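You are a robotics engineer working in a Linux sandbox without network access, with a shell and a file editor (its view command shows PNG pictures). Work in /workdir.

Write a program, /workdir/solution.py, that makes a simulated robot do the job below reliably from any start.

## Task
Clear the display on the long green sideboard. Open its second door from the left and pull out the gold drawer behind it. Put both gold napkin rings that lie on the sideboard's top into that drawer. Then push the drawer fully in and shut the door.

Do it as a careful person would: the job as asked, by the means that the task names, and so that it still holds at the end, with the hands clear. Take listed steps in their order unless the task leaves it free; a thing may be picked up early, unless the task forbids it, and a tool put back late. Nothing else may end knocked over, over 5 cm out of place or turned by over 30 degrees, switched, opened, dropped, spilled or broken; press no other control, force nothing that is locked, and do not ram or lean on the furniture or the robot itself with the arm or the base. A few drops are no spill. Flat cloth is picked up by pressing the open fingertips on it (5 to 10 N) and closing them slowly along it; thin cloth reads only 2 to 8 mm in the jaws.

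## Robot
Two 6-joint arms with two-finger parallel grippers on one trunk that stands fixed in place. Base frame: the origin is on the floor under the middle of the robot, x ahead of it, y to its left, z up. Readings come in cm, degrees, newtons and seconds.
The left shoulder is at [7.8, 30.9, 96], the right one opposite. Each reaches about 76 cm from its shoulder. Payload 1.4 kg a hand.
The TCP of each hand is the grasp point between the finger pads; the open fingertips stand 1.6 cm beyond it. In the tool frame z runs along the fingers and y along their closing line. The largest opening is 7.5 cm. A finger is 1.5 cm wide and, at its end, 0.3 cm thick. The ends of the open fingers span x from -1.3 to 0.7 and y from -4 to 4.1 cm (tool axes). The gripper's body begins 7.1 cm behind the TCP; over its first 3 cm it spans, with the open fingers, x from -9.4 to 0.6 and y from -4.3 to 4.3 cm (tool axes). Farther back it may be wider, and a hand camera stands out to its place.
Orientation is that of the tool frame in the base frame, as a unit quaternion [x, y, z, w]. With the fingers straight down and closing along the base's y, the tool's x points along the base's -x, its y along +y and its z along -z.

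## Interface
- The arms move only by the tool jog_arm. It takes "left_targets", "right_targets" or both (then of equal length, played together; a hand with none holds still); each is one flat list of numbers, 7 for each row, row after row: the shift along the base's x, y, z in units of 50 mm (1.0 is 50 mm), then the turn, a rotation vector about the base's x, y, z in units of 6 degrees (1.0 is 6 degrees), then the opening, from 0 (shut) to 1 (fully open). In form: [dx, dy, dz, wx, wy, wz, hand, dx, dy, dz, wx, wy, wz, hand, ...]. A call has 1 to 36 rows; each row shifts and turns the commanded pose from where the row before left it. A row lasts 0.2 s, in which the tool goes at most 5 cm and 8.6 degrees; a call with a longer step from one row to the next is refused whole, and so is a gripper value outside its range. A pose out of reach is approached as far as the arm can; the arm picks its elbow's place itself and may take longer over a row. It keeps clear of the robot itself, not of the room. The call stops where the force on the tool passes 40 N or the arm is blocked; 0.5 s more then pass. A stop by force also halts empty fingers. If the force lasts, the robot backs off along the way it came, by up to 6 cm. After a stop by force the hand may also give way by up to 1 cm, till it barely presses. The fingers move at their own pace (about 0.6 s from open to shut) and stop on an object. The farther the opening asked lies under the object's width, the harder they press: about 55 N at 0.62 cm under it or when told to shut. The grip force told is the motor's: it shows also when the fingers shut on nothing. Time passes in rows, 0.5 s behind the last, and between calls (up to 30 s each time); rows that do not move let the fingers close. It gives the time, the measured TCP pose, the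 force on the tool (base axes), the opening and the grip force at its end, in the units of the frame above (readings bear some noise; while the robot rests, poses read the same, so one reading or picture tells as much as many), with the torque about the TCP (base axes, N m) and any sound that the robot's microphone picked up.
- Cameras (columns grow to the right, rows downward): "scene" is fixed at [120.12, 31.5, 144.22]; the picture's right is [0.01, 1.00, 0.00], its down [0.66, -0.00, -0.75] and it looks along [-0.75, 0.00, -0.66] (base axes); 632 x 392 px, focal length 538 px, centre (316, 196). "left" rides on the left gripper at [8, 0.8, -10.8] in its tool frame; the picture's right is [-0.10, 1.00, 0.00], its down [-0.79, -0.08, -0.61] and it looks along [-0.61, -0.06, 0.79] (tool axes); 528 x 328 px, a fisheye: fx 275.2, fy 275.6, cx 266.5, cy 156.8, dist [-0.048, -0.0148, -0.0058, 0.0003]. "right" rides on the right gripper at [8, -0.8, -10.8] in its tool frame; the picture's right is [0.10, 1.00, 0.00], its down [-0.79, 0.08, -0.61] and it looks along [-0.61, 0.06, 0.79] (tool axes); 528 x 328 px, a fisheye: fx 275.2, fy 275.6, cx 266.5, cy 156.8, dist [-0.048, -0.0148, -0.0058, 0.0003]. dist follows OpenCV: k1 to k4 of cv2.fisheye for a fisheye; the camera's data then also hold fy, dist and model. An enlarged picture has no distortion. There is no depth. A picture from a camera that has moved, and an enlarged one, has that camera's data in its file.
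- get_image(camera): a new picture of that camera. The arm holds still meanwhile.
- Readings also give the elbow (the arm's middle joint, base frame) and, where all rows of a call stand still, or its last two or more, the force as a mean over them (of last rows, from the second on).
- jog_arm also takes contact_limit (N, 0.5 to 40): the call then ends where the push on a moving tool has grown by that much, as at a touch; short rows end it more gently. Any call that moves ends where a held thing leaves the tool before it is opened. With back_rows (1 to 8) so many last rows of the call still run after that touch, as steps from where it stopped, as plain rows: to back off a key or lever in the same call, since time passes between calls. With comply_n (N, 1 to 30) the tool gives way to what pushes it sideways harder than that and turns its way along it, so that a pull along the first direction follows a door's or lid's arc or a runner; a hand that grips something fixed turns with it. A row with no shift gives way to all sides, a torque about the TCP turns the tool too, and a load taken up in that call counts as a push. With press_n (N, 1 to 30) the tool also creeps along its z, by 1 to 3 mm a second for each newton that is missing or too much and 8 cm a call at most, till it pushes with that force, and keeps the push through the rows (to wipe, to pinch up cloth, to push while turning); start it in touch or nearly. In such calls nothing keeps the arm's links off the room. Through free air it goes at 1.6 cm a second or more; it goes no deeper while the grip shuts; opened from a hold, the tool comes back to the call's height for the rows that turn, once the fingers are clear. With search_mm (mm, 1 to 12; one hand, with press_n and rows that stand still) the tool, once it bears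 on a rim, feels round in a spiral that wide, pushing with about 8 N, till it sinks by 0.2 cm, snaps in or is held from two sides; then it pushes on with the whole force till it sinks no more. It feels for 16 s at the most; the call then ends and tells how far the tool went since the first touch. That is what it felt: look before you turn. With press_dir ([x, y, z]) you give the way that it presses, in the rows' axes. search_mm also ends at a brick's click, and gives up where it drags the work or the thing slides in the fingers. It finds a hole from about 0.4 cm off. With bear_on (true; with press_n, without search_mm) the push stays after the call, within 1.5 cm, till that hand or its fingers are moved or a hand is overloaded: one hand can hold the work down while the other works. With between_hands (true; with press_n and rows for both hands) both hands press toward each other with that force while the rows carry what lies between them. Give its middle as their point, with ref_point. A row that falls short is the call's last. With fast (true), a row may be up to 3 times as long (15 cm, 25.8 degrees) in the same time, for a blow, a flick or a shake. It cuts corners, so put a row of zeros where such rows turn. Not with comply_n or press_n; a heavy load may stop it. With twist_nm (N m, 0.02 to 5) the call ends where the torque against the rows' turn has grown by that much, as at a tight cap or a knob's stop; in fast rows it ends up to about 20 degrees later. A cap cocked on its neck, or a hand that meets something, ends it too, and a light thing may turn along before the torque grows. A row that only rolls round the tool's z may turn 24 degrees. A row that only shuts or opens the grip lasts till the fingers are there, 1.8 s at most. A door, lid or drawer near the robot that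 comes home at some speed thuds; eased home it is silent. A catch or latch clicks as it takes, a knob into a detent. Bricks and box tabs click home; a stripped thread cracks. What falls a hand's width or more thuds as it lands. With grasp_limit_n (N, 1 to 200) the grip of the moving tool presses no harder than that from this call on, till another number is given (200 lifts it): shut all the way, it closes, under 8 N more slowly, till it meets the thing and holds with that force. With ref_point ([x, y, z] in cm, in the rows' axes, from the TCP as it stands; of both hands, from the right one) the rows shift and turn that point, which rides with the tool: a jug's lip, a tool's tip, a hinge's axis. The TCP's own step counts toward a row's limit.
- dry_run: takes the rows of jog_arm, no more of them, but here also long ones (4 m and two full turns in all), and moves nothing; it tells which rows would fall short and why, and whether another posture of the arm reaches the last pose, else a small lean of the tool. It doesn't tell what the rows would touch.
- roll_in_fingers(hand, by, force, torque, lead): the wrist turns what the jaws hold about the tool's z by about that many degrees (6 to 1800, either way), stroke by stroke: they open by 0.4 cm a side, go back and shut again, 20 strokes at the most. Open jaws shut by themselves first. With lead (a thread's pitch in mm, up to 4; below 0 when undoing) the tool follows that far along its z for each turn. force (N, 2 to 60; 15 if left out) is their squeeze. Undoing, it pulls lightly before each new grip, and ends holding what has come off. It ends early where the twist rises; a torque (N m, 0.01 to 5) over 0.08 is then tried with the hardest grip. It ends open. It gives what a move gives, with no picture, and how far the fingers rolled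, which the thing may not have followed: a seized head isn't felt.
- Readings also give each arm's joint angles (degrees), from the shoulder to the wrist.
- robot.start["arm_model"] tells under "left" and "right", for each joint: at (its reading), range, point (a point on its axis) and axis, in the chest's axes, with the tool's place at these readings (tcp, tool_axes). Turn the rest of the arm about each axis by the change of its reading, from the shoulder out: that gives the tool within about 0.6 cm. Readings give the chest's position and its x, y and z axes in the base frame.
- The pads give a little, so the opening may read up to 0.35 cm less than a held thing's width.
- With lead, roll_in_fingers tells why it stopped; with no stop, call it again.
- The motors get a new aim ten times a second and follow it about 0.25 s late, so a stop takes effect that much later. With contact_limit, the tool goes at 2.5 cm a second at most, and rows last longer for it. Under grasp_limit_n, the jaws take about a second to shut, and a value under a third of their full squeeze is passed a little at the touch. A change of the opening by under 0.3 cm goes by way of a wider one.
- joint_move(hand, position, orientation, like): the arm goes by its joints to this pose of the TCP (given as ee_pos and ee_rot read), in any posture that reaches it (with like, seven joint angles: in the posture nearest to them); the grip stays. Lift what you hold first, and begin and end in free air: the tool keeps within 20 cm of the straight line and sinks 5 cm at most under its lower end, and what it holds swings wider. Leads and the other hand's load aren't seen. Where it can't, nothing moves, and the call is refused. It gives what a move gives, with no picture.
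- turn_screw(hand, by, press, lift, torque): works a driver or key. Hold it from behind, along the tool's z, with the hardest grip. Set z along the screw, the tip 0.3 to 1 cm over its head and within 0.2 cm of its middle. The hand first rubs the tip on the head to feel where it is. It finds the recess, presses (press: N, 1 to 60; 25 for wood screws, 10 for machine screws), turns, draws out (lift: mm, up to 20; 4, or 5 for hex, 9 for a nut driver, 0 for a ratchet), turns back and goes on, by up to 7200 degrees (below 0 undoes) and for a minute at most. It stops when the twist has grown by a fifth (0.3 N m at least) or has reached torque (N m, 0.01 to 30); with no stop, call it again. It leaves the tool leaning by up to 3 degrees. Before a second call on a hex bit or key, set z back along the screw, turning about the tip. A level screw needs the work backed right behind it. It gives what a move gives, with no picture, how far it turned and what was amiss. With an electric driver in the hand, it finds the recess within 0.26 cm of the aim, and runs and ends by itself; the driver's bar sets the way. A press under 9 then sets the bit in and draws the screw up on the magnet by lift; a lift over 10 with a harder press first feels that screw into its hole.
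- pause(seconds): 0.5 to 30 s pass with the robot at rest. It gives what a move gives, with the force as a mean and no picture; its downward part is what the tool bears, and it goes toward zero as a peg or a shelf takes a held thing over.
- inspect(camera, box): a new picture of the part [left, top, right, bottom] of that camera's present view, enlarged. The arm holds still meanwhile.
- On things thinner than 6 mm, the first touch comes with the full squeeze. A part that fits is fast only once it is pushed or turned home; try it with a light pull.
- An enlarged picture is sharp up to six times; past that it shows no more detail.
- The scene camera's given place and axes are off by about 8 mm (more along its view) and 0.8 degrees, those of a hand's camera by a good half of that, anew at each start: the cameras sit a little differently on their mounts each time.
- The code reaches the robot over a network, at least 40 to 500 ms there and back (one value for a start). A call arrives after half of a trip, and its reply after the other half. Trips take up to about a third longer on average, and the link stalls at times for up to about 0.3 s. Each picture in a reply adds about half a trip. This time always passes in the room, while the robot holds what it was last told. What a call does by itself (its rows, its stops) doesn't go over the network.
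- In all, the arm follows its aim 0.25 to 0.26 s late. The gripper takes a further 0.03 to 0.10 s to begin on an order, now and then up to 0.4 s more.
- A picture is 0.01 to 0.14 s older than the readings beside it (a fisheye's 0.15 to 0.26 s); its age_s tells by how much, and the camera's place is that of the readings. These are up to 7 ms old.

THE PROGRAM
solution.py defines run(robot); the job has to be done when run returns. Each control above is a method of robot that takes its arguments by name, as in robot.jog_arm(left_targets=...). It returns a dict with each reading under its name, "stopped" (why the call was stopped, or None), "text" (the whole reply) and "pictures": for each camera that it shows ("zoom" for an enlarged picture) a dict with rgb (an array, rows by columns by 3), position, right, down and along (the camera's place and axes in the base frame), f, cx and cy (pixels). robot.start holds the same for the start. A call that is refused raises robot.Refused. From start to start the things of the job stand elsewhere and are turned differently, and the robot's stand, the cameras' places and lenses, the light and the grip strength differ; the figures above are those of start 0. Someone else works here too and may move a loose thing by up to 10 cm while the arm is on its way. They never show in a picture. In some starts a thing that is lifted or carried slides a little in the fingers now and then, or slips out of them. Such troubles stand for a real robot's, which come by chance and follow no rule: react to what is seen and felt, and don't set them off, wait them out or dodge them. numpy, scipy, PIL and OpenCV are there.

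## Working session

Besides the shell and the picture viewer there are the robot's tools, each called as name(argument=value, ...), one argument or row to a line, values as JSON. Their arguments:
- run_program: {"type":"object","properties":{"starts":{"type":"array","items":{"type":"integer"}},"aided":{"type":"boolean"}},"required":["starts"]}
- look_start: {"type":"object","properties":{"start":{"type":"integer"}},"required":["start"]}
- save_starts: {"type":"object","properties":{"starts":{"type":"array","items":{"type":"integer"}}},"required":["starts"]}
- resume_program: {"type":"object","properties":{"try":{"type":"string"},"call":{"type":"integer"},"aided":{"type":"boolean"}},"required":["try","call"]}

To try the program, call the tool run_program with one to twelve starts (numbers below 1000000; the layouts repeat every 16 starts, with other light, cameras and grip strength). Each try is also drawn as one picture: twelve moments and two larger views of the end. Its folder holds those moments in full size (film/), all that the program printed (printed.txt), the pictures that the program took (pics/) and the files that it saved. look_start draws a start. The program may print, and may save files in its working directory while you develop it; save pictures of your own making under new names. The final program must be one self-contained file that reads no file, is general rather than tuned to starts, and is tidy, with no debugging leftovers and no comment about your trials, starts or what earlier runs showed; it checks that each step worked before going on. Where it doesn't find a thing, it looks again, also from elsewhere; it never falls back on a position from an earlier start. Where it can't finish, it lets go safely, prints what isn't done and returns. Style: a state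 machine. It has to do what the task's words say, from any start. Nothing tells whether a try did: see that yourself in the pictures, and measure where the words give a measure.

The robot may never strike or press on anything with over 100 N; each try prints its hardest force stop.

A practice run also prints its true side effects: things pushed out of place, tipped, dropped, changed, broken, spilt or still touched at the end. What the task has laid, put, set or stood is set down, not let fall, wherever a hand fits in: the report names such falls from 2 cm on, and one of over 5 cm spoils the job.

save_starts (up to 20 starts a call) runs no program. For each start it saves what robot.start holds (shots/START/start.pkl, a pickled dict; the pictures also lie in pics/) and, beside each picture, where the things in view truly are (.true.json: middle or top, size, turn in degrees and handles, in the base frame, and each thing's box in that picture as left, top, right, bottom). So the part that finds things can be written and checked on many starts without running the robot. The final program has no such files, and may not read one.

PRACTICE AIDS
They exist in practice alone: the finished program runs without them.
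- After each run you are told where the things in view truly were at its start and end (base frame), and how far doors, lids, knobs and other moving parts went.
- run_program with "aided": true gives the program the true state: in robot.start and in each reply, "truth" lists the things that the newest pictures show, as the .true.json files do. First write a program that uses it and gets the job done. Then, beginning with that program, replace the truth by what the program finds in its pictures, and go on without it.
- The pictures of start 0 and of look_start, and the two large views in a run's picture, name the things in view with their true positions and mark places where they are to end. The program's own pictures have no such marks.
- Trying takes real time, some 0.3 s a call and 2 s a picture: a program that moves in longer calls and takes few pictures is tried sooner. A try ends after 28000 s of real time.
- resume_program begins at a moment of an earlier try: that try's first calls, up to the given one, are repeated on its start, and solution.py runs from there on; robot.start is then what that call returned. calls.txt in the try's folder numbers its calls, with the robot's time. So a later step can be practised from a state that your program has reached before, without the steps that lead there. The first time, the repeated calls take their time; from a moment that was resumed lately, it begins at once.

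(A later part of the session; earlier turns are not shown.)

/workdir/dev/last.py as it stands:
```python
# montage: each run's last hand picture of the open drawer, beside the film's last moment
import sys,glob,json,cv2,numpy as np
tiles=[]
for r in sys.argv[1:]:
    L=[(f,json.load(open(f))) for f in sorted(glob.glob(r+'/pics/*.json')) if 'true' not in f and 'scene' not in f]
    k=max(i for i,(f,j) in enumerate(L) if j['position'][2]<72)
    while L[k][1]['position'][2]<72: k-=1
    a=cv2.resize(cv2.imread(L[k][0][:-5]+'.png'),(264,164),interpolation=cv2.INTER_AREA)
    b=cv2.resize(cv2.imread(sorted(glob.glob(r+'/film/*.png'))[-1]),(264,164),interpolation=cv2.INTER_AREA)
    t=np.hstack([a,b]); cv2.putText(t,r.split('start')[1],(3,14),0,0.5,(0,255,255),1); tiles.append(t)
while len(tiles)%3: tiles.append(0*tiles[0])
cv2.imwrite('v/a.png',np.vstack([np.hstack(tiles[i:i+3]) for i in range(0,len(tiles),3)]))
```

run_program(
  starts=[864008,874780,885550,896319,907079,917846,928621,939385,950144,960922,971691,982450],
)

```text
start 864008: the program ran to its end; ended at 294 s after 139 calls; force stops 0; side effects: none; picture: runs/044_start864008/film.png
truly, at the start (base frame, cm): second sideboard door middle [62.9, 24.3, 48.4], turned to 0.0 degrees (shut 0.0, open 100.0); napkin ring middle [62.3, 43.5, 77.2], turned -145.0 degrees; napkin ring middle [53.3, 52.5, 77.2], turned 69.0 degrees
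truly, at the end (base frame, cm): second sideboard door middle [62.9, 24.3, 48.4], turned to 0.0 degrees (shut 0.0, open 100.0); small marble obelisk middle [55.1, 60.9, 80.5], turned -45.0 degrees
truly, parts that move: second sideboard door turns from 0 (shut) to 100 (open) degrees: 0 at the start, 0 to 89.2 on the way, 0 at the end; first sideboard door turns from 0 (shut) to 108 (open) degrees: 0 at the start, 0 to 0 on the way, 0 at the end; coaster drawer slides from 0 (shut) to 280 (open) mm: 0 at the start, 0 to 237.4 on the way, -0 at the end; napkin drawer slides from 0 (shut) to 280 (open) mm: 0 at the start, 0 to 0 on the way, 0 at the end; left lamp price tag turns from -2 (shut) to 150 (open) degrees: -0 at the start, -0 to -0 on the way, -0 at the end; third sideboard door turns from 0 (shut) to 100 (open) degrees: 0 at the start, 0 to 0 on the way, 0 at the end
The job is done.

start 874780: the program ran to its end; ended at 309 s after 144 calls; force stops 0; side effects: none; picture: runs/044_start874780/film.png
truly, at the start (base frame, cm): second sideboard door middle [62.9, 24.3, 48.4], turned to 0.0 degrees (shut 0.0, open 100.0); napkin ring middle [58.2, 48.2, 77.2], turned -159.0 degrees; napkin ring middle [48.8, 53.3, 77.2], turned 141.0 degrees; left lamp price tag middle [50.7, 71.2, 111.6], turned to -0.0 degrees (shut -2.0, open 150.0); left marble lamp middle [46.7, 75.2, 114.3], turned -45.0 degrees; small marble obelisk middle [54.9, 61.0, 80.5], turned -45.0 degrees
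truly, at the end (base frame, cm): second sideboard door middle [62.9, 24.3, 48.4], turned to 0.0 degrees (shut 0.0, open 100.0); small marble obelisk middle [54.9, 61.0, 80.5], turned -45.0 degrees
truly, parts that move: second sideboard door turns from 0 (shut) to 100 (open) degrees: 0 at the start, 0 to 89.9 on the way, 0 at the end; left lamp price tag turns from -2 (shut) to 150 (open) degrees: -0 at the start, -0 to -0 on the way, -0 at the end; first sideboard door turns from 0 (shut) to 108 (open) degrees: 0 at the start, 0 to 0 on the way, 0 at the end; coaster drawer slides from 0 (shut) to 280 (open) mm: 0 at the start, 0 to 236.9 on the way, -0 at the end; napkin drawer slides from 0 (shut) to 280 (open) mm: 0 at the start, 0 to 0 on the way, 0 at the end
The job is done.

start 885550: the program ran to its end; ended at 303 s after 146 calls; force stops 0; side effects: none; picture: runs/044_start885550/film.png
truly, at the start (base frame, cm): second sideboard door middle [62.9, 24.3, 48.4], turned to 0.0 degrees (shut 0.0, open 100.0); napkin ring middle [61.9, 40.4, 77.2], turned -154.0 degrees; napkin ring middle [50.3, 53.2, 77.2], turned -31.0 degrees
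truly, at the end (base frame, cm): second sideboard door middle [62.9, 24.3, 48.4], turned to 0.0 degrees (shut 0.0, open 100.0); small marble obelisk middle [52.5, 63.4, 80.5], turned -45.0 degrees
truly, parts that move: second sideboard door turns from 0 (shut) to 100 (open) degrees: 0 at the start, 0 to 89.4 on the way, 0 at the end; first sideboard door turns from 0 (shut) to 108 (open) degrees: 0 at the start, 0 to 0 on the way, 0 at the end; napkin drawer slides from 0 (shut) to 280 (open) mm: 0 at the start, 0 to 0 on the way, 0 at the end; coaster drawer slides from 0 (shut) to 280 (open) mm: 0 at the start, 0 to 237 on the way, -0 at the end; left lamp price tag turns from -2 (shut) to 150 (open) degrees: -0 at the start, -0 to -0 on the way, -0 at the end
pick_ring: the ring is not seen where it lay
The job is done.

start 896319: the program ran to its end; ended at 351 s after 147 calls; force stops 0; side effects: none; picture: runs/044_start896319/film.png
truly, at the start (base frame, cm): second sideboard door middle [55.8, 10.2, 48.4], turned to 0.0 degrees (shut 0.0, open 100.0); napkin ring middle [66.4, 13.7, 77.2], turned -26.0 degrees; napkin ring middle [56.3, 14.4, 77.2], turned 63.0 degrees; small marble obelisk middle [61.0, 33.8, 80.5], turned -45.0 degrees
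truly, at the end (base frame, cm): second sideboard door middle [55.8, 10.2, 48.4], turned to 0.0 degrees (shut 0.0, open 100.0); left marble lamp middle [39.6, 61.1, 114.3], turned -45.0 degrees; left lamp price tag middle [43.6, 57.1, 111.6], turned to -0.0 degrees (shut -2.0, open 150.0); small marble obelisk middle [61.0, 33.8, 80.5], turned -45.0 degrees
truly, parts that move: second sideboard door turns from 0 (shut) to 100 (open) degrees: 0 at the start, 0 to 91.2 on the way, 0 at the end; left lamp price tag turns from -2 (shut) to 150 (open) degrees: -0 at the start, -0 to -0 on the way, -0 at the end; first sideboard door turns from 0 (shut) to 108 (open) degrees: 0 at the start, 0 to 0 on the way, 0 at the end; coaster drawer slides from 0 (shut) to 280 (open) mm: 0 at the start, 0 to 236.4 on the way, -0 at the end; napkin drawer slides from 0 (shut) to 280 (open) mm: 0 at the start, 0 to 0 on the way, 0 at the end
The job is done.

start 907079: the program ran to its end; ended at 304 s after 140 calls; force stops 0; side effects: none; picture: runs/044_start907079/film.png
truly, at the start (base frame, cm): second sideboard door middle [62.9, 17.2, 48.4], turned to 0.0 degrees (shut 0.0, open 100.0); napkin ring middle [61.4, 24.6, 77.2], turned -140.0 degrees; napkin ring middle [57.5, 40.5, 77.2], turned 6.0 degrees; left marble lamp middle [46.6, 68.2, 114.3], turned -45.0 degrees
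truly, at the end (base frame, cm): second sideboard door middle [62.9, 17.2, 48.4], turned to 0.0 degrees (shut 0.0, open 100.0); left marble lamp middle [46.6, 68.2, 114.3], turned -45.0 degrees; left lamp price tag middle [50.7, 64.1, 111.6], turned to -0.0 degrees (shut -2.0, open 150.0)
truly, parts that move: second sideboard door turns from 0 (shut) to 100 (open) degrees: 0 at the start, 0 to 89.6 on the way, 0 at the end; first sideboard door turns from 0 (shut) to 108 (open) degrees: 0 at the start, 0 to 0 on the way, 0 at the end; napkin drawer slides from 0 (shut) to 280 (open) mm: 0 at the start, 0 to 0 on the way, 0 at the end; coaster drawer slides from 0 (shut) to 280 (open) mm: 0 at the start, 0 to 233 on the way, -0 at the end; left lamp price tag turns from -2 (shut) to 150 (open) degrees: -0 at the start, -0 to -0 on the way, -0 at the end; third sideboard door turns from 0 (shut) to 100 (open) degrees: 0 at the start, 0 to 0 on the way, 0 at the end
The job is done.

start 917846: the program ran to its end; ended at 323 s after 146 calls; force stops 0; side effects: none; picture: runs/044_start917846/film.png
truly, at the start (base frame, cm): second sideboard door middle [62.9, 17.2, 48.4], turned to 0.0 degrees (shut 0.0, open 100.0); napkin ring middle [55.9, 28.4, 77.2], turned -112.0 degrees; napkin ring middle [52.0, 46.7, 77.2], turned -55.0 degrees; small marble obelisk middle [53.5, 55.4, 80.5], turned -45.0 degrees; left marble lamp middle [46.7, 68.2, 114.3], turned -45.0 degrees; left lamp price tag middle [50.7, 64.1, 111.6], turned to -0.0 degrees (shut -2.0, open 150.0)
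truly, at the end (base frame, cm): second sideboard door middle [62.9, 17.2, 48.4], turned to 0.0 degrees (shut 0.0, open 100.0); small marble obelisk middle [53.5, 55.4, 80.5], turned -45.0 degrees; left marble lamp middle [46.7, 68.2, 114.3], turned -45.0 degrees; left lamp price tag middle [50.7, 64.1, 111.6], turned to -0.0 degrees (shut -2.0, open 150.0)
truly, parts that move: second sideboard door turns from 0 (shut) to 100 (open) degrees: 0 at the start, 0 to 91.2 on the way, 0 at the end; left lamp price tag turns from -2 (shut) to 150 (open) degrees: -0 at the start, -0 to -0 on the way, -0 at the end; first sideboard door turns from 0 (shut) to 108 (open) degrees: 0 at the start, 0 to 0 on the way, 0 at the end; coaster drawer slides from 0 (shut) to 280 (open) mm: 0 at the start, 0 to 228.4 on the way, -0 at the end; napkin drawer slides from 0 (shut) to 280 (open) mm: 0 at the start, 0 to 0 on the way, 0 at the end; third sideboard door turns from 0 (shut) to 100 (open) degrees: 0 at the start, 0 to 0 on the way, 0 at the end
pick_ring: the ring is not seen where it lay
The job is done.

start 928621: the program ran to its end; ended at 281 s after 136 calls; force stops 0; side effects: none; picture: runs/044_start928621/film.png
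truly, at the start (base frame, cm): second sideboard door middle [62.9, 17.2, 48.4], turned to 0.0 degrees (shut 0.0, open 100.0); napkin ring middle [71.3, 26.0, 77.2], turned 42.0 degrees; napkin ring middle [70.6, 16.8, 77.2], turned -65.0 degrees; small marble obelisk middle [66.7, 42.2, 80.5], turned -45.0 degrees; left marble lamp middle [46.6, 68.2, 114.3], turned -45.0 degrees; left lamp price tag middle [50.7, 64.1, 111.6], turned to -0.0 degrees (shut -2.0, open 150.0)
truly, at the end (base frame, cm): second sideboard door middle [62.9, 17.2, 48.4], turned to 0.0 degrees (shut 0.0, open 100.0); left marble lamp middle [46.6, 68.2, 114.3], turned -45.0 degrees; left lamp price tag middle [50.7, 64.1, 111.6], turned to -0.0 degrees (shut -2.0, open 150.0)
truly, parts that move: second sideboard door turns from 0 (shut) to 100 (open) degrees: 0 at the start, 0 to 89.8 on the way, 0 at the end; left lamp price tag turns from -2 (shut) to 150 (open) degrees: -0 at the start, -0 to -0 on the way, -0 at the end; first sideboard door turns from 0 (shut) to 108 (open) degrees: 0 at the start, 0 to 0 on the way, 0 at the end; napkin drawer slides from 0 (shut) to 280 (open) mm: 0 at the start, 0 to 0 on the way, 0 at the end; coaster drawer slides from 0 (shut) to 280 (open) mm: 0 at the start, 0 to 236.6 on the way, -0 at the end
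The job is done.

start 939385: the program ran to its end; ended at 284 s after 148 calls; force stops 0; side effects: none; picture: runs/044_start939385/film.png
truly, at the start (base frame, cm): second sideboard door middle [52.3, 46.7, 48.4], turned to 0.0 degrees (shut 0.0, open 100.0); napkin ring middle [35.1, 61.0, 77.2], turned 141.0 degrees; napkin ring middle [26.6, 64.3, 77.2], turned 42.0 degrees; small marble obelisk middle [17.2, 67.0, 80.5], turned 0.0 degrees; left marble lamp middle [4.8, 71.2, 114.3], turned 0.0 degrees
truly, at the end (base frame, cm): second sideboard door middle [52.3, 46.6, 48.4], turned to 0.0 degrees (shut 0.0, open 100.0); small marble obelisk middle [17.2, 67.0, 80.5], turned 0.0 degrees; left marble lamp middle [4.8, 71.2, 114.3], turned 0.0 degrees; left lamp price tag middle [10.5, 71.2, 111.6], turned to -0.0 degrees (shut -2.0, open 150.0)
truly, parts that move: second sideboard door turns from 0 (shut) to 100 (open) degrees: 0 at the start, 0 to 88.5 on the way, 0 at the end; first sideboard door turns from 0 (shut) to 108 (open) degrees: 0 at the start, 0 to 0 on the way, 0 at the end; coaster drawer slides from 0 (shut) to 280 (open) mm: 0 at the start, 0 to 242.7 on the way, 1.2 at the end; napkin drawer slides from 0 (shut) to 280 (open) mm: 0 at the start, 0 to 0 on the way, 0 at the end; left lamp price tag turns from -2 (shut) to 150 (open) degrees: -0 at the start, -0 to -0 on the way, -0 at the end; third sideboard door turns from 0 (shut) to 100 (open) degrees: 0 at the start, 0 to 0 on the way, 0 at the end
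pick_ring: the ring is not seen where it lay
The job is done.

start 950144: the program ran to its end; ended at 282 s after 154 calls; force stops 0; side effects: none; picture: runs/044_start950144/film.png
truly, at the start (base frame, cm): second sideboard door middle [57.3, 61.7, 48.4], turned to 0.0 degrees (shut 0.0, open 100.0); napkin ring middle [34.4, 69.8, 77.2], turned -10.0 degrees; napkin ring middle [27.8, 76.1, 77.2], turned 69.0 degrees
truly, at the end (base frame, cm): second sideboard door middle [57.3, 61.6, 48.4], turned to 0.0 degrees (shut 0.0, open 100.0)
truly, parts that move: second sideboard door turns from 0 (shut) to 100 (open) degrees: 0 at the start, 0 to 82.1 on the way, 0 at the end; first sideboard door turns from 0 (shut) to 108 (open) degrees: 0 at the start, 0 to 0 on the way, 0 at the end; coaster drawer slides from 0 (shut) to 280 (open) mm: 0 at the start, 0 to 182.4 on the way, -0 at the end; napkin drawer slides from 0 (shut) to 280 (open) mm: 0 at the start, 0 to 0 on the way, 0 at the end; left lamp price tag turns from -2 (shut) to 150 (open) degrees: -0 at the start, -0 to -0 on the way, -0 at the end
stow_ring: the left arm was stopped (stopped in row 9 (left hand): the held thing left the tool; the commanded pose is now the measured one)
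The job is done.

start 960922: the program ran to its end; ended at 326 s after 161 calls; force stops 0; side effects: napkin ring tipped; napkin ring was dropped, not set down; napkin ring was let fall 13 cm into its place; picture: runs/044_start960922/film.png
truly, at the start (base frame, cm): second sideboard door middle [66.7, -2.3, 48.4], turned to 0.0 degrees (shut 0.0, open 100.0); napkin ring middle [73.6, 2.0, 77.2], turned 128.0 degrees; napkin ring middle [78.8, 27.2, 77.2], turned -45.0 degrees
truly, at the end (base frame, cm): second sideboard door middle [66.6, -2.3, 48.4], turned to 0.0 degrees (shut 0.0, open 100.0)
truly, parts that move: second sideboard door turns from 0 (shut) to 100 (open) degrees: 0 at the start, 0 to 90.7 on the way, 0 at the end; first sideboard door turns from 0 (shut) to 108 (open) degrees: 0 at the start, 0 to 0 on the way, 0 at the end; coaster drawer slides from 0 (shut) to 280 (open) mm: 0 at the start, 0 to 231.9 on the way, -0 at the end; napkin drawer slides from 0 (shut) to 280 (open) mm: 0 at the start, 0 to 0 on the way, 0 at the end; left lamp price tag turns from -2 (shut) to 150 (open) degrees: -0 at the start, -0 to -0 on the way, -0 at the end; third sideboard door turns from 0 (shut) to 100 (open) degrees: 0 at the start, 0 to 0 on the way, 0 at the end
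stow_ring: the left arm was stopped (stopped in row 11 (left hand): the held thing left the tool; the commanded pose is now the measured one)
The job is done.

start 971691: the program ran to its end; ended at 307 s after 140 calls; force stops 0; side effects: none; picture: runs/044_start971691/film.png
truly, at the start (base frame, cm): second sideboard door middle [59.4, 27.8, 48.4], turned to 0.0 degrees (shut 0.0, open 100.0); napkin ring middle [72.3, 28.0, 77.2], turned 138.0 degrees; napkin ring middle [61.0, 42.0, 77.2], turned 31.0 degrees; small marble obelisk middle [62.1, 53.9, 80.5], turned -45.0 degrees; left marble lamp middle [43.1, 78.8, 114.3], turned -45.0 degrees; left lamp price tag middle [47.2, 74.7, 111.6], turned to -0.0 degrees (shut -2.0, open 150.0)
truly, at the end (base frame, cm): second sideboard door middle [59.4, 27.8, 48.4], turned to 0.0 degrees (shut 0.0, open 100.0)
truly, parts that move: second sideboard door turns from 0 (shut) to 100 (open) degrees: 0 at the start, 0 to 90 on the way, 0 at the end; left lamp price tag turns from -2 (shut) to 150 (open) degrees: -0 at the start, -0 to -0 on the way, -0 at the end; first sideboard door turns from 0 (shut) to 108 (open) degrees: 0 at the start, 0 to 0 on the way, 0 at the end; napkin drawer slides from 0 (shut) to 280 (open) mm: 0 at the start, 0 to 0 on the way, 0 at the end; coaster drawer slides from 0 (shut) to 280 (open) mm: 0 at the start, 0 to 235.4 on the way, -0 at the end
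The job is done.

start 982450: the program ran to its end; ended at 295 s after 156 calls; force stops 0; side effects: none; picture: runs/044_start982450/film.png
truly, at the start (base frame, cm): second sideboard door middle [55.8, 10.2, 48.4], turned to 0.0 degrees (shut 0.0, open 100.0); napkin ring middle [55.2, 29.1, 77.2], turned 59.0 degrees; napkin ring middle [37.4, 38.0, 77.2], turned -140.0 degrees; small marble obelisk middle [51.8, 42.9, 80.5], turned -45.0 degrees; left lamp price tag middle [43.6, 57.1, 111.6], turned to -0.0 degrees (shut -2.0, open 150.0); left marble lamp middle [39.6, 61.1, 114.3], turned -45.0 degrees
truly, at the end (base frame, cm): second sideboard door middle [55.8, 10.2, 48.4], turned to 0.0 degrees (shut 0.0, open 100.0); left marble lamp middle [39.6, 61.1, 114.3], turned -45.0 degrees; left lamp price tag middle [43.6, 57.1, 111.6], turned to -0.0 degrees (shut -2.0, open 150.0); small marble obelisk middle [51.8, 42.9, 80.5], turned -45.0 degrees
truly, parts that move: second sideboard door turns from 0 (shut) to 100 (open) degrees: 0 at the start, 0 to 85.3 on the way, 0 at the end; left lamp price tag turns from -2 (shut) to 150 (open) degrees: -0 at the start, -0 to -0 on the way, -0 at the end; first sideboard door turns from 0 (shut) to 108 (open) degrees: 0 at the start, 0 to 0 on the way, 0 at the end; coaster drawer slides from 0 (shut) to 280 (open) mm: 0 at the start, 0 to 253.3 on the way, -0 at the end; napkin drawer slides from 0 (shut) to 280 (open) mm: 0 at the start, 0 to 0 on the way, 0 at the end
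pick_ring: the ring is not seen where it lay
The job is done.
```

```bash
cd /workdir && python3 dev/last.py runs/044_* && cat runs/044_start960922/printed.txt && grep -n "" runs/044_start960922/calls.txt | sed -n 60,165p | cut -c1-220
```

```text
stow_ring: the left arm was stopped (stopped in row 11 (left hand): the held thing left the tool; the commanded pose is now the measured one)
The job is done.
60:60 118.0 s jog_arm
61:61 119.6 s jog_arm
62:62 121.3 s jog_arm
63:63 122.5 s pause
64:64 122.8 s get_image
65:65 124.8 s jog_arm
66:66 128.3 s jog_arm
67:67 129.6 s pause
68:68 129.7 s get_image
69:69 131.5 s pause
70:70 131.7 s get_image
71:71 137.2 s jog_arm
72:72 141.1 s jog_arm
73:73 142.3 s pause
74:74 142.5 s get_image
75:75 143.9 s jog_arm
76:76 145.1 s pause
77:77 145.3 s get_image
78:78 147.0 s jog_arm
79:79 147.9 s jog_arm
80:80 149.1 s pause
81:81 149.3 s get_image
82:82 151.8 s jog_arm
83:83 152.8 s jog_arm
84:84 154.3 s jog_arm
85:85 156.1 s jog_arm
86:86 158.9 s jog_arm
87:87 160.1 s pause
88:88 160.4 s get_image
89:89 164.8 s jog_arm
90:90 166.0 s pause
91:91 166.2 s get_image
92:92 167.8 s jog_arm
93:93 168.9 s jog_arm
94:94 169.8 s jog_arm
95:95 171.0 s pause
96:96 171.2 s get_image
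97:97 173.7 s jog_arm
98:98 175.2 s jog_arm
99:99 177.3 s jog_arm
100:100 183.0 s jog_arm
101:101 183.9 s jog_arm
102:102 185.8 s jog_arm
103:103 187.3 s jog_arm
104:104 189.6 s jog_arm
105:105 191.5 s jog_arm
106:106 192.7 s pause
107:107 192.9 s get_image
108:108 194.8 s pause
109:109 195.1 s get_image
110:110 199.9 s jog_arm
111:111 201.2 s pause
112:112 201.4 s get_image
113:113 203.7 s jog_arm
114:114 204.6 s jog_arm
115:115 205.7 s pause
116:116 205.9 s get_image
117:117 208.8 s jog_arm
118:118 209.7 s jog_arm
119:119 210.8 s jog_arm
120:120 212.3 s jog_arm
121:121 214.7 s jog_arm
122:122 217.5 s jog_arm
123:123 218.5 s jog_arm
124:124 220.4 s jog_arm
125:125 221.9 s jog_arm
126:126 224.5 s jog_arm
127:127 225.8 s jog_arm
128:128 227.1 s pause
129:129 227.2 s get_image
130:130 229.3 s pause
131:131 229.6 s get_image
132:132 234.3 s jog_arm
133:133 235.9 s jog_arm
134:134 236.9 s jog_arm
135:135 244.6 s jog_arm
136:136 250.9 s jog_arm
137:137 253.6 s jog_arm
138:138 255.7 s jog_arm
139:139 257.7 s jog_arm
140:140 259.6 s jog_arm
141:141 265.2 s jog_arm
142:142 272.7 s jog_arm
143:143 274.2 s jog_arm
144:144 275.1 s jog_arm
145:145 276.3 s pause
146:146 276.5 s get_image
147:147 278.0 s jog_arm
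148:148 285.1 s jog_arm
149:149 286.0 s jog_arm
150:150 289.3 s jog_arm
151:151 292.5 s jog_arm
152:152 295.6 s jog_arm
153:153 301.3 s jog_arm
154:154 305.5 s jog_arm
155:155 311.0 s jog_arm
156:156 313.3 s jog_arm
157:157 318.8 s jog_arm
158:158 321.7 s jog_arm
159:159 323.0 s pause
160:160 323.1 s get_image
161:161 326.3 s jog_arm
```

View /workdir/v/a.png

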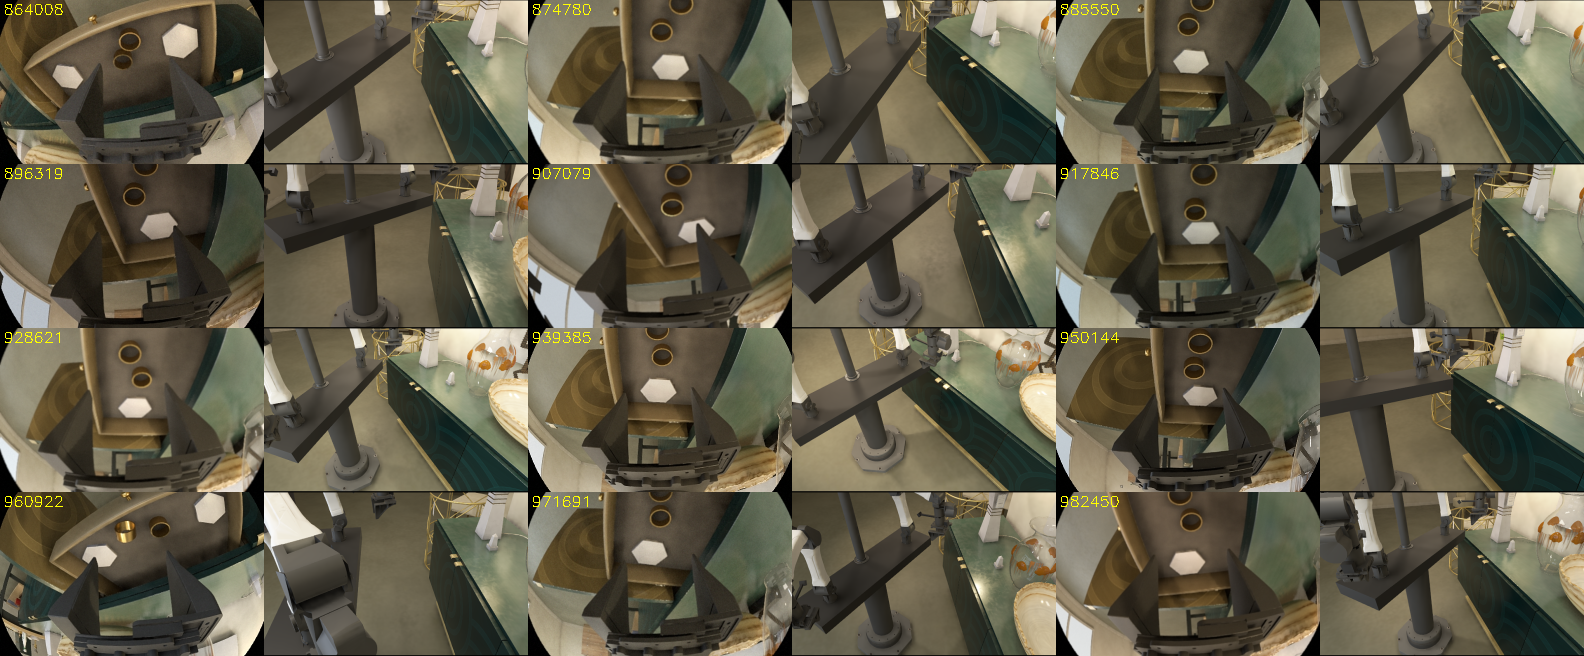

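View /workdir/runs/044_start960922/film.png

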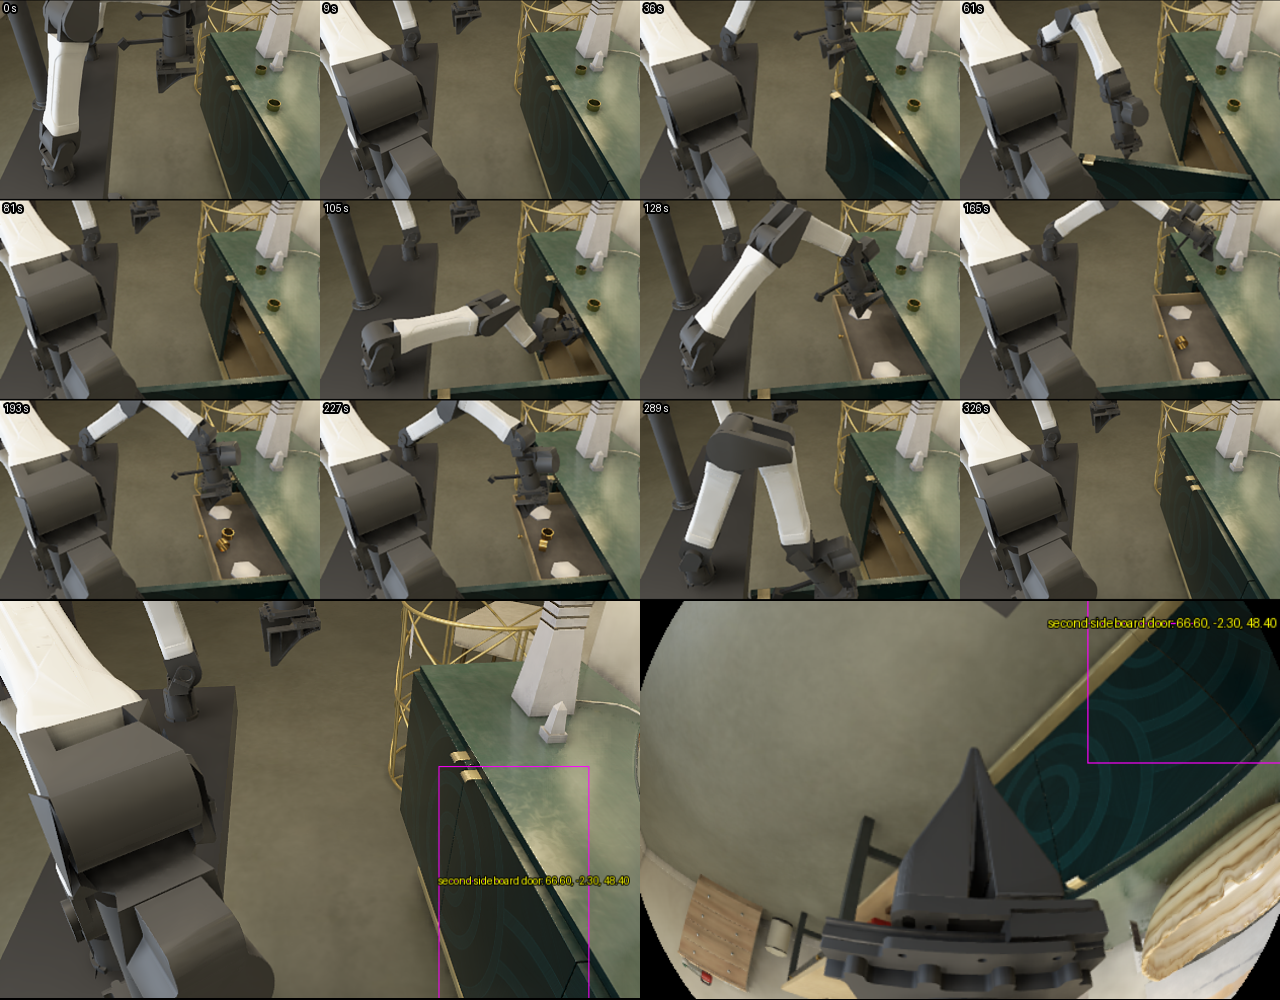

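```bash
cd /workdir && cat src/d_job.py | head -330
```

```text
# ---------------------------------------------------------------- the job

class Job:
    """The state machine. Each state is a method that gives the name of the next state."""

    # state: (how often it may be entered, what follows trouble in it, what follows when it is given up)
    STATES = {
        "find_sideboard": (2, "find_sideboard", "end"),
        "pull_door_ajar": (7, "check_door_open", "end"),
        "swing_door_open": (6, "check_door_open", "end"),
        "check_door_open": (12, "check_door_open", "end"),
        "grip_knob": (7, "grip_knob", "end"),
        "pull_drawer": (7, "grip_knob", "end"),
        "check_drawer_out": (10, "check_drawer_out", "end"),
        "find_rings": (24, "find_rings", "push_drawer"),
        "pick_ring": (22, "find_rings", "push_drawer"),
        "stow_ring": (22, "find_rings", "push_drawer"),
        "check_ring": (22, "check_drawer_out", "push_drawer"),
        "push_drawer": (4, "check_drawer_in", "end"),
        "check_drawer_in": (5, "push_drawer", "end"),
        "shut_door": (6, "check_door_shut", "end"),
        "check_door_shut": (8, "check_door_shut", "end"),
    }
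    STEPS = ["open the door", "pull out the drawer", "put both rings into the drawer",
             "push the drawer in", "shut the door"]

    def __init__(self, robot):
        self.robot, self.room = robot, Room()
        self.arms = [Arm(robot, self.room, name) for name in ("left", "right")]
        self.arms[0].other, self.arms[1].other = self.arms[::-1]
        self.eyes = Eyes(robot, self.room, self.arms)
        self.busy, self.done = self.arms[0], set()
        self.visits = Counter()
        self.held = None                             # the ring in the tool's frame
        self.tried, self.failed = [], []             # where rings were reached for; the grasps that failed
        self.pull_axes = None                        # the tool's axes along the drawer's way
        self.knob_look = None                        # the arm and the pose that first saw the knob
        self.door_before, self.deeper = None, 0.0

    def run(self):
        state, troubled = "find_sideboard", None
        while state != "end":
            self.visits[state] += 1
            tries, after_trouble, given_up = self.STATES[state]
            try:
                state = getattr(self, state)() if self.visits[state] <= tries else given_up
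            except (Trouble, ValueError, cv2.error) as trouble:    # the last two: an unreadable picture
                print(f"{state}: {trouble}")
                self.let_go()
                if state == troubled:       # the same step once more: begin it afresh
                    self.rest()
                state, troubled = after_trouble, state
        self.let_go()
        self.rest()
        missing = [step for step in self.STEPS if step not in self.done]
        print("Not done: " + "; ".join(missing) if missing else "The job is done.")

    def let_go(self):
        """Set down what is held, open the fingers and draw the hands back."""
        arm = self.busy
        with suppress(Trouble):
            if self.held and arm.width > 1.5:
                centre = arm.position + arm.axes @ self.held.centre
                drop = centre[2] - half_height(arm.axes @ self.held.axis) - self.room.floor_under(centre)
                arm.follow(arm.position - (drop + 0.6) * UP, arm.axes, 2.5, contact_limit=25)
            self.held = None
            if arm.opening < arm.width - 0.5:
                arm.grip(min(arm.width + 2.0, FULL_OPENING))
            for arm in self.arms:
                arm.retreat()

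    def rest(self):
        for arm in sorted(self.arms, key=lambda arm: arm is not self.busy):
            with suppress(Trouble):
                arm.park()

    def find_sideboard(self):
        def found():
            return any(self.eyes.find_front(camera) for camera in ("scene", "left", "right"))

        seen = found()
        for swing in (0, 45, -45, 90):
            if not seen:
                for arm in self.arms:
                    arm.go(arm.home + [swing, 0, 0, 0, 0, 0], FULL_OPENING)
                seen = found()
        if not seen:
            raise Trouble("the sideboard is not seen")
        for arm in self.arms[::-1]:
            arm.park()
        self.room.rings, _ = self.eyes.survey(self.eyes.view("scene"))
        return "pull_door_ajar"

    # the door

    def pull_pose(self, angle, tilt):
        """The tool with its fingers beside the pull and their backs at the door's face."""
        axes = aim(self.room.yaw + 90 + angle, tilt)
        gap = 0.15 + 0.015 * np.maximum(36.0 - tilt, 0.0)
        corner = self.room.on_door(vectors(0.0, DOOR_FRONT_N - gap, DOOR_TOP_Z - 0.8), angle)
        return corner - axes @ [-1.3, 0.0, 1.6], axes

    def pull_door_ajar(self):
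        room, tilts, plans = self.room, np.arange(17.0, 60.0, 4.0), []
        for arm in self.arms:
            position, axes = self.pull_pose(room.door, tilts)
            cost = arm.strain(position - 9 * axes[..., 2], axes, 6.0) + np.abs(tilts - 38) / 5
            for angle in (room.door, 13.0, 16.0, 19.0, 23.0):
                with supposing(room, door=angle):
                    cost = cost + arm.strain(*self.pull_pose(angle, tilts), 4.0, ("door", "pull", "other pull")) / 3
                if angle >= 13:
                    plans.append((cost.min() + (23 - angle), arm, tilts[cost.argmin()], angle))
        cost, arm, tilt, goal = min(plans, key=lambda plan: plan[0])
        if not np.isfinite(cost):
            raise Trouble("the door's pull is out of reach")
        self.busy = arm
        position, axes = self.pull_pose(room.door, tilt)
        ahead = axes[:, 2]
        arm.travel(position - 9 * ahead, axes, 6.0)
        for stand_off, within in ((3.5, 0.5), (1.2, 0.3)):
            shift = self.eyes.measure_pulls(arm)
            room.shift(shift * [1, 1, 0])
            if np.linalg.norm(shift[:2]) > 1.8:
                return "pull_door_ajar"
            position = self.pull_pose(room.door, tilt)[0] + shift[2] * UP
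            arm.move(position - stand_off * ahead, axes, 5.0)
            arm.settle(position - stand_off * ahead, within)
        arm.follow(position + 0.2 * ahead + 0.3 * heading(room.yaw + 90 + room.door), axes, 2.5, contact_limit=22)
        if abs(arm.grip(0.0) - PULL_WIDTH) > 0.5:
            raise Trouble("the fingers missed the door's pull")
        for angles in np.array_split(np.linspace(room.door, goal, 21)[1:], [3]):
            positions, turns = self.pull_pose(angles, tilt)
            arm.move(positions + shift[2] * UP, turns, 4.0)
            room.door = angles[-1]
        arm.grip(5.5)
        away = arm.position - 3 * arm.axes[:, 2]
        arm.move([away, away - arm.axes[:, 2] + 5 * UP], speed=6.0)
        return "check_door_open"

    def pushing_poses(self, arm, angle, way):
        """Tool poses, with their costs, in which the shut fingers touch the door at this angle.

        Way is 1 for its inner face, to open it, and -1 for its outer face, to shut it. Fingertips
        that barely reach down over the edge also bear on it lightly, or they would slide over.
        """
        room = self.room
        radius, swing, tilt, dip = grid([24, 30, 36, 41], np.arange(-60, 61, 15),
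                                        [5, 15, 25, 35, 45, 53, 60, 66, 71], [3.0, 1.6, 0.5])
        spot = room.on_door(vectors(HINGE[0] - radius, DOOR_BACK_N if way > 0 else DOOR_FRONT_N, 0.0), angle)
        push = heading(room.yaw + angle - 90 * way)
        axes = aim(arm.bearing(spot) + swing, tilt)
        fingers = finger_spheres(0.0, 0.25)
        offsets = fingers[:, :3] @ np.swapaxes(axes, -1, -2)
        lows, leads = offsets[..., 2] - fingers[:, 3], offsets @ push + fingers[:, 3]
        lows -= (lowest := lows.min(1))[:, None]

        def lead(depth):
            return np.where(lows < depth[:, None], leads, -np.inf).max(1)

        position = spot - lead(dip)[:, None] * push + (DOOR_TOP_Z - dip - lowest)[:, None] * UP
        with supposing(room, door=angle):
            cost = arm.strain(position, axes, 0.0, ("door",))
        cost += 1.5 * (lead(dip + 1) - lead(dip)) + 1.5 * (3 - dip) ** 2 + (41 - radius) / 12 + (swing / 50) ** 2
        return position - 0.8 * (dip < 1)[:, None] * UP, axes, cost

    def plan_push(self, arm, angles, way):
        """The best way for this arm to push the door through as many of the angles as it can."""
        steps = [self.pushing_poses(arm, angle, way) for angle in angles]
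        position, axes, cost = steps[0]
        cost += arm.strain(position + 5 * UP, axes, 0.0, ("door",))
        chain, total = cheapest_chain([step[2] for step in steps], [arm.solve(*step[:2]) for step in steps], 0.012)
        return (np.array([step[0][k] for step, k in zip(steps, chain)]),
                np.array([step[1][k] for step, k in zip(steps, chain)]), total)

    def widest_opening(self):
        """The door is opened only as far as a hand can fetch it back from."""
        for angle in np.arange(90.0, 76.0, -1.0):
            if any(np.isfinite(self.pushing_poses(arm, angle + 1.5, -1)[2]).any() for arm in self.arms):
                break
        return angle

    def push_door(self, goal, way):
        """Swing the door toward the goal with the fingertips, which reach down over its top edge."""
        room, plans = self.room, []
        count = max(2, int(abs(goal - room.door) / 4.5) + 1)
        for arm in self.arms:
            for margin in (6.0, 3.0, 1.0, -1.0):
                angles = np.linspace(room.door - way * margin, goal, count + 1)
                positions, axes, cost = self.plan_push(arm, angles, way)
                if len(positions) > 1:
                    reached = angles[len(positions) - 1]
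                    plans.append((cost + 12 * abs(goal - reached) - 8 * margin, arm, positions, axes, reached))
                    break
        if not plans:
            raise Trouble("the door is out of reach")
        _, arm, positions, axes, reached = min(plans, key=lambda plan: plan[0])
        self.busy, self.door_before = arm, room.door
        positions = positions - self.deeper * UP
        arm.travel(positions[0] + 6 * UP, axes[0], 0.0)
        arm.settle(positions[0] + 6 * UP, 0.5)
        arm.follow(positions[0], axes[0], 2.5, contact_limit=25)
        arm.settle(positions[0], 0.7, 1)
        if arm.position[2] > positions[0, 2] + 1.5:
            raise Trouble("the fingers did not get down beside the door")
        push = heading(room.yaw + reached - 90 * way)
        for first in range(1, len(positions) - 1, 4):
            last = min(first + 4, len(positions) - 1)
            arm.move(positions[first:last], axes[first:last], 4.0)
            sag = np.clip((positions[last - 1] - arm.position)[2], -1.0, 2.0)
            arm.trim[2] = np.clip(arm.trim[2] + 0.7 * sag, -2, 2)
        room.door = reached
        if reached > 0:
            arm.move(positions[-1], axes[-1], 2.0)
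        else:
            self.press_home(arm, positions[-1], axes[-1], push)
        arm.move([arm.position - 2 * push, arm.position - 2.5 * push + 7 * UP], speed=6.0)

    @staticmethod
    def press_home(arm, position, axes, push):
        """Ease a door or drawer to about this pose and on, until its catch takes or it yields no more."""
        halts = 0
        for beyond in (0.0, *np.arange(1.0, 6.0, 0.8)):
            if arm.clicked:
                return
            before, limit = arm.position, np.clip(25 + arm.force @ push, 10, 25)
            stopped = arm.follow(position + beyond * push, axes, 0.7, contact_limit=float(limit))
            if dot(arm.position - before, push) < 0.3:
                halts += bool(stopped)
                if halts == 2 or dot(arm.command - arm.position, push) > 1.3:
                    return
        if not halts:
            raise Trouble("no stop was felt")

    def swing_door_open(self):
        self.push_door(self.widest_opening(), 1)
        return "check_door_open"

    def check_door(self):
        """Look at the door. If the fingers passed over it, they go deeper next time."""
        room, seen, doubt = self.room, self.eyes.measure_door(), 6.0
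        if self.door_before is not None and abs(seen - room.door) > max(abs(seen - self.door_before), 5):
            room.door, doubt, self.deeper = self.door_before, 10.0, min(self.deeper + 0.7, 2.1)
        self.door_before = None
        room.door = max((seen + room.door) / 2 if seen > 10 and abs(seen - room.door) < doubt else seen, 0.0)

    def check_door_open(self):
        self.check_door()
        if self.room.door < 10:
            return "pull_door_ajar"
        if self.room.door < min(self.widest_opening() - 4, 83.0):
            return "swing_door_open"
        self.done.add("open the door")
        return "grip_knob"

    def shut_door(self):
        self.push_door(0.0, -1)
        return "check_door_shut"

    def check_door_shut(self):
        self.rest()
        self.check_door()
        if self.room.door > 0.8:
            return "shut_door"
        self.done.add("shut the door")
        return "end"

    # the drawer

    def knob_pose(self, drawn, axes):
        """The tool with the knob's head between the ends of its pads, less deep if one finger leads."""
        slant = np.abs(axes[..., 1] @ heading(self.room.yaw + 90))
        return self.room.knob_at(drawn) - (axes @ vectors(-0.15, 0.0, 0.5 + slant)[..., None])[..., 0]

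    def drawer_travel(self):
        """How far the drawer is pulled: less if the door does not stand square."""
        return np.clip(4.5 + 2.0 * np.tan(np.radians(min(self.room.door, 88.0))), 19.0, 24.0)

    def plan_pull(self, stops):
        """The arm and its tool's axes at each stop, with some reach to spare should the knob lie a little off."""
        room, plans = self.room, []
        swing, tilt, roll = grid(np.arange(-40, 41, 5), np.arange(55, 86, 5), [-15, 0, 15])
        axes = aim(room.yaw + 90 + swing, tilt) @ Rotation.from_rotvec(np.radians(roll)[:, None] * UP).as_matrix()
        slant = axes[..., 1] @ heading(room.yaw + 90)
        doubts = turned([(0.0, 1.0, -2.0), (-2.0, 0.0, 0.0), (2.0, 0.0, 0.0)], room.yaw)[:, None]
        for arm in self.arms:
            costs, poses = [], []
            for drawn in stops:
                with supposing(room, drawer=drawn, knob=KNOB):
                    poses.append(self.knob_pose(drawn, axes))
                    costs.append(arm.strain(poses[-1], axes, 3.0, ("knob", "drawer", "carcass"))
                                 + (swing / 25) ** 2 + (roll / 25) ** 2)
            costs[-1] += np.minimum(arm.strain(poses[-1] - 4.5 * axes[..., 2], axes, 4.5), 20.0)
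            stand_off = poses[0] - 7 * axes[..., 2]
            joints = arm.solve(np.concatenate([poses[0] + doubts, stand_off + doubts]), axes)
            lack = np.maximum(np.maximum(35 - joints[..., 2], abs(joints[..., 4]) - 68), 0).max(0)
            costs[0] += arm.strain(stand_off, axes, 4.5) + np.minimum(lack, 25) ** 2 / 5 + 300 * slant ** 4
            costs[0] += np.where(abs(swing) > 25, np.inf, (swing / 10) ** 2 + ((tilt - 75) / 8) ** 2)
            chain, cost = cheapest_chain(costs, [arm.solve(pose, axes) for pose in poses], 0.03)
            if len(chain) == len(stops):
                plans.append((cost, arm, axes[chain]))
        if not plans:
            raise Trouble("the drawer's knob is out of reach")
        return min(plans, key=lambda plan: plan[0])[1:]

    def sight_knob(self, arm, axes):
        """Note where this hand sees the knob, and give the tool's place for gripping it."""
        room = self.room
        knob = self.eyes.measure_knob(self.eyes.view(arm.name), room.drawer)
        if room.drawer:
            room.drawer = max(room.knob[1] - knob[1], 0.0)
        room.knob = knob + [0.0, room.drawer, 0.0]
        return self.knob_pose(room.drawer, axes)

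    def grip_knob(self):
        room = self.room
        arm, self.pull_axes = self.plan_pull(np.linspace(room.drawer, self.drawer_travel(), 7))
        self.busy, axes = arm, self.pull_axes[0]
        arm.travel(self.knob_pose(room.drawer, axes) - 7 * axes[:, 2], axes, 4.5)
        position = self.sight_knob(arm, axes) - 3.5 * axes[:, 2]
        arm.move(position, axes, 5.0)
        arm.settle(position, 0.5)
        position = self.sight_knob(arm, axes)
        self.knob_look = self.knob_look or (arm, arm.position, axes, room.knob[1])
        arm.opening = 4.0
        arm.creep(position, axes)
        with suppress(Trouble):
            position += np.clip(self.sight_knob(arm, axes) - position, -1.0, 1.0)
        arm.creep(position, axes)
```

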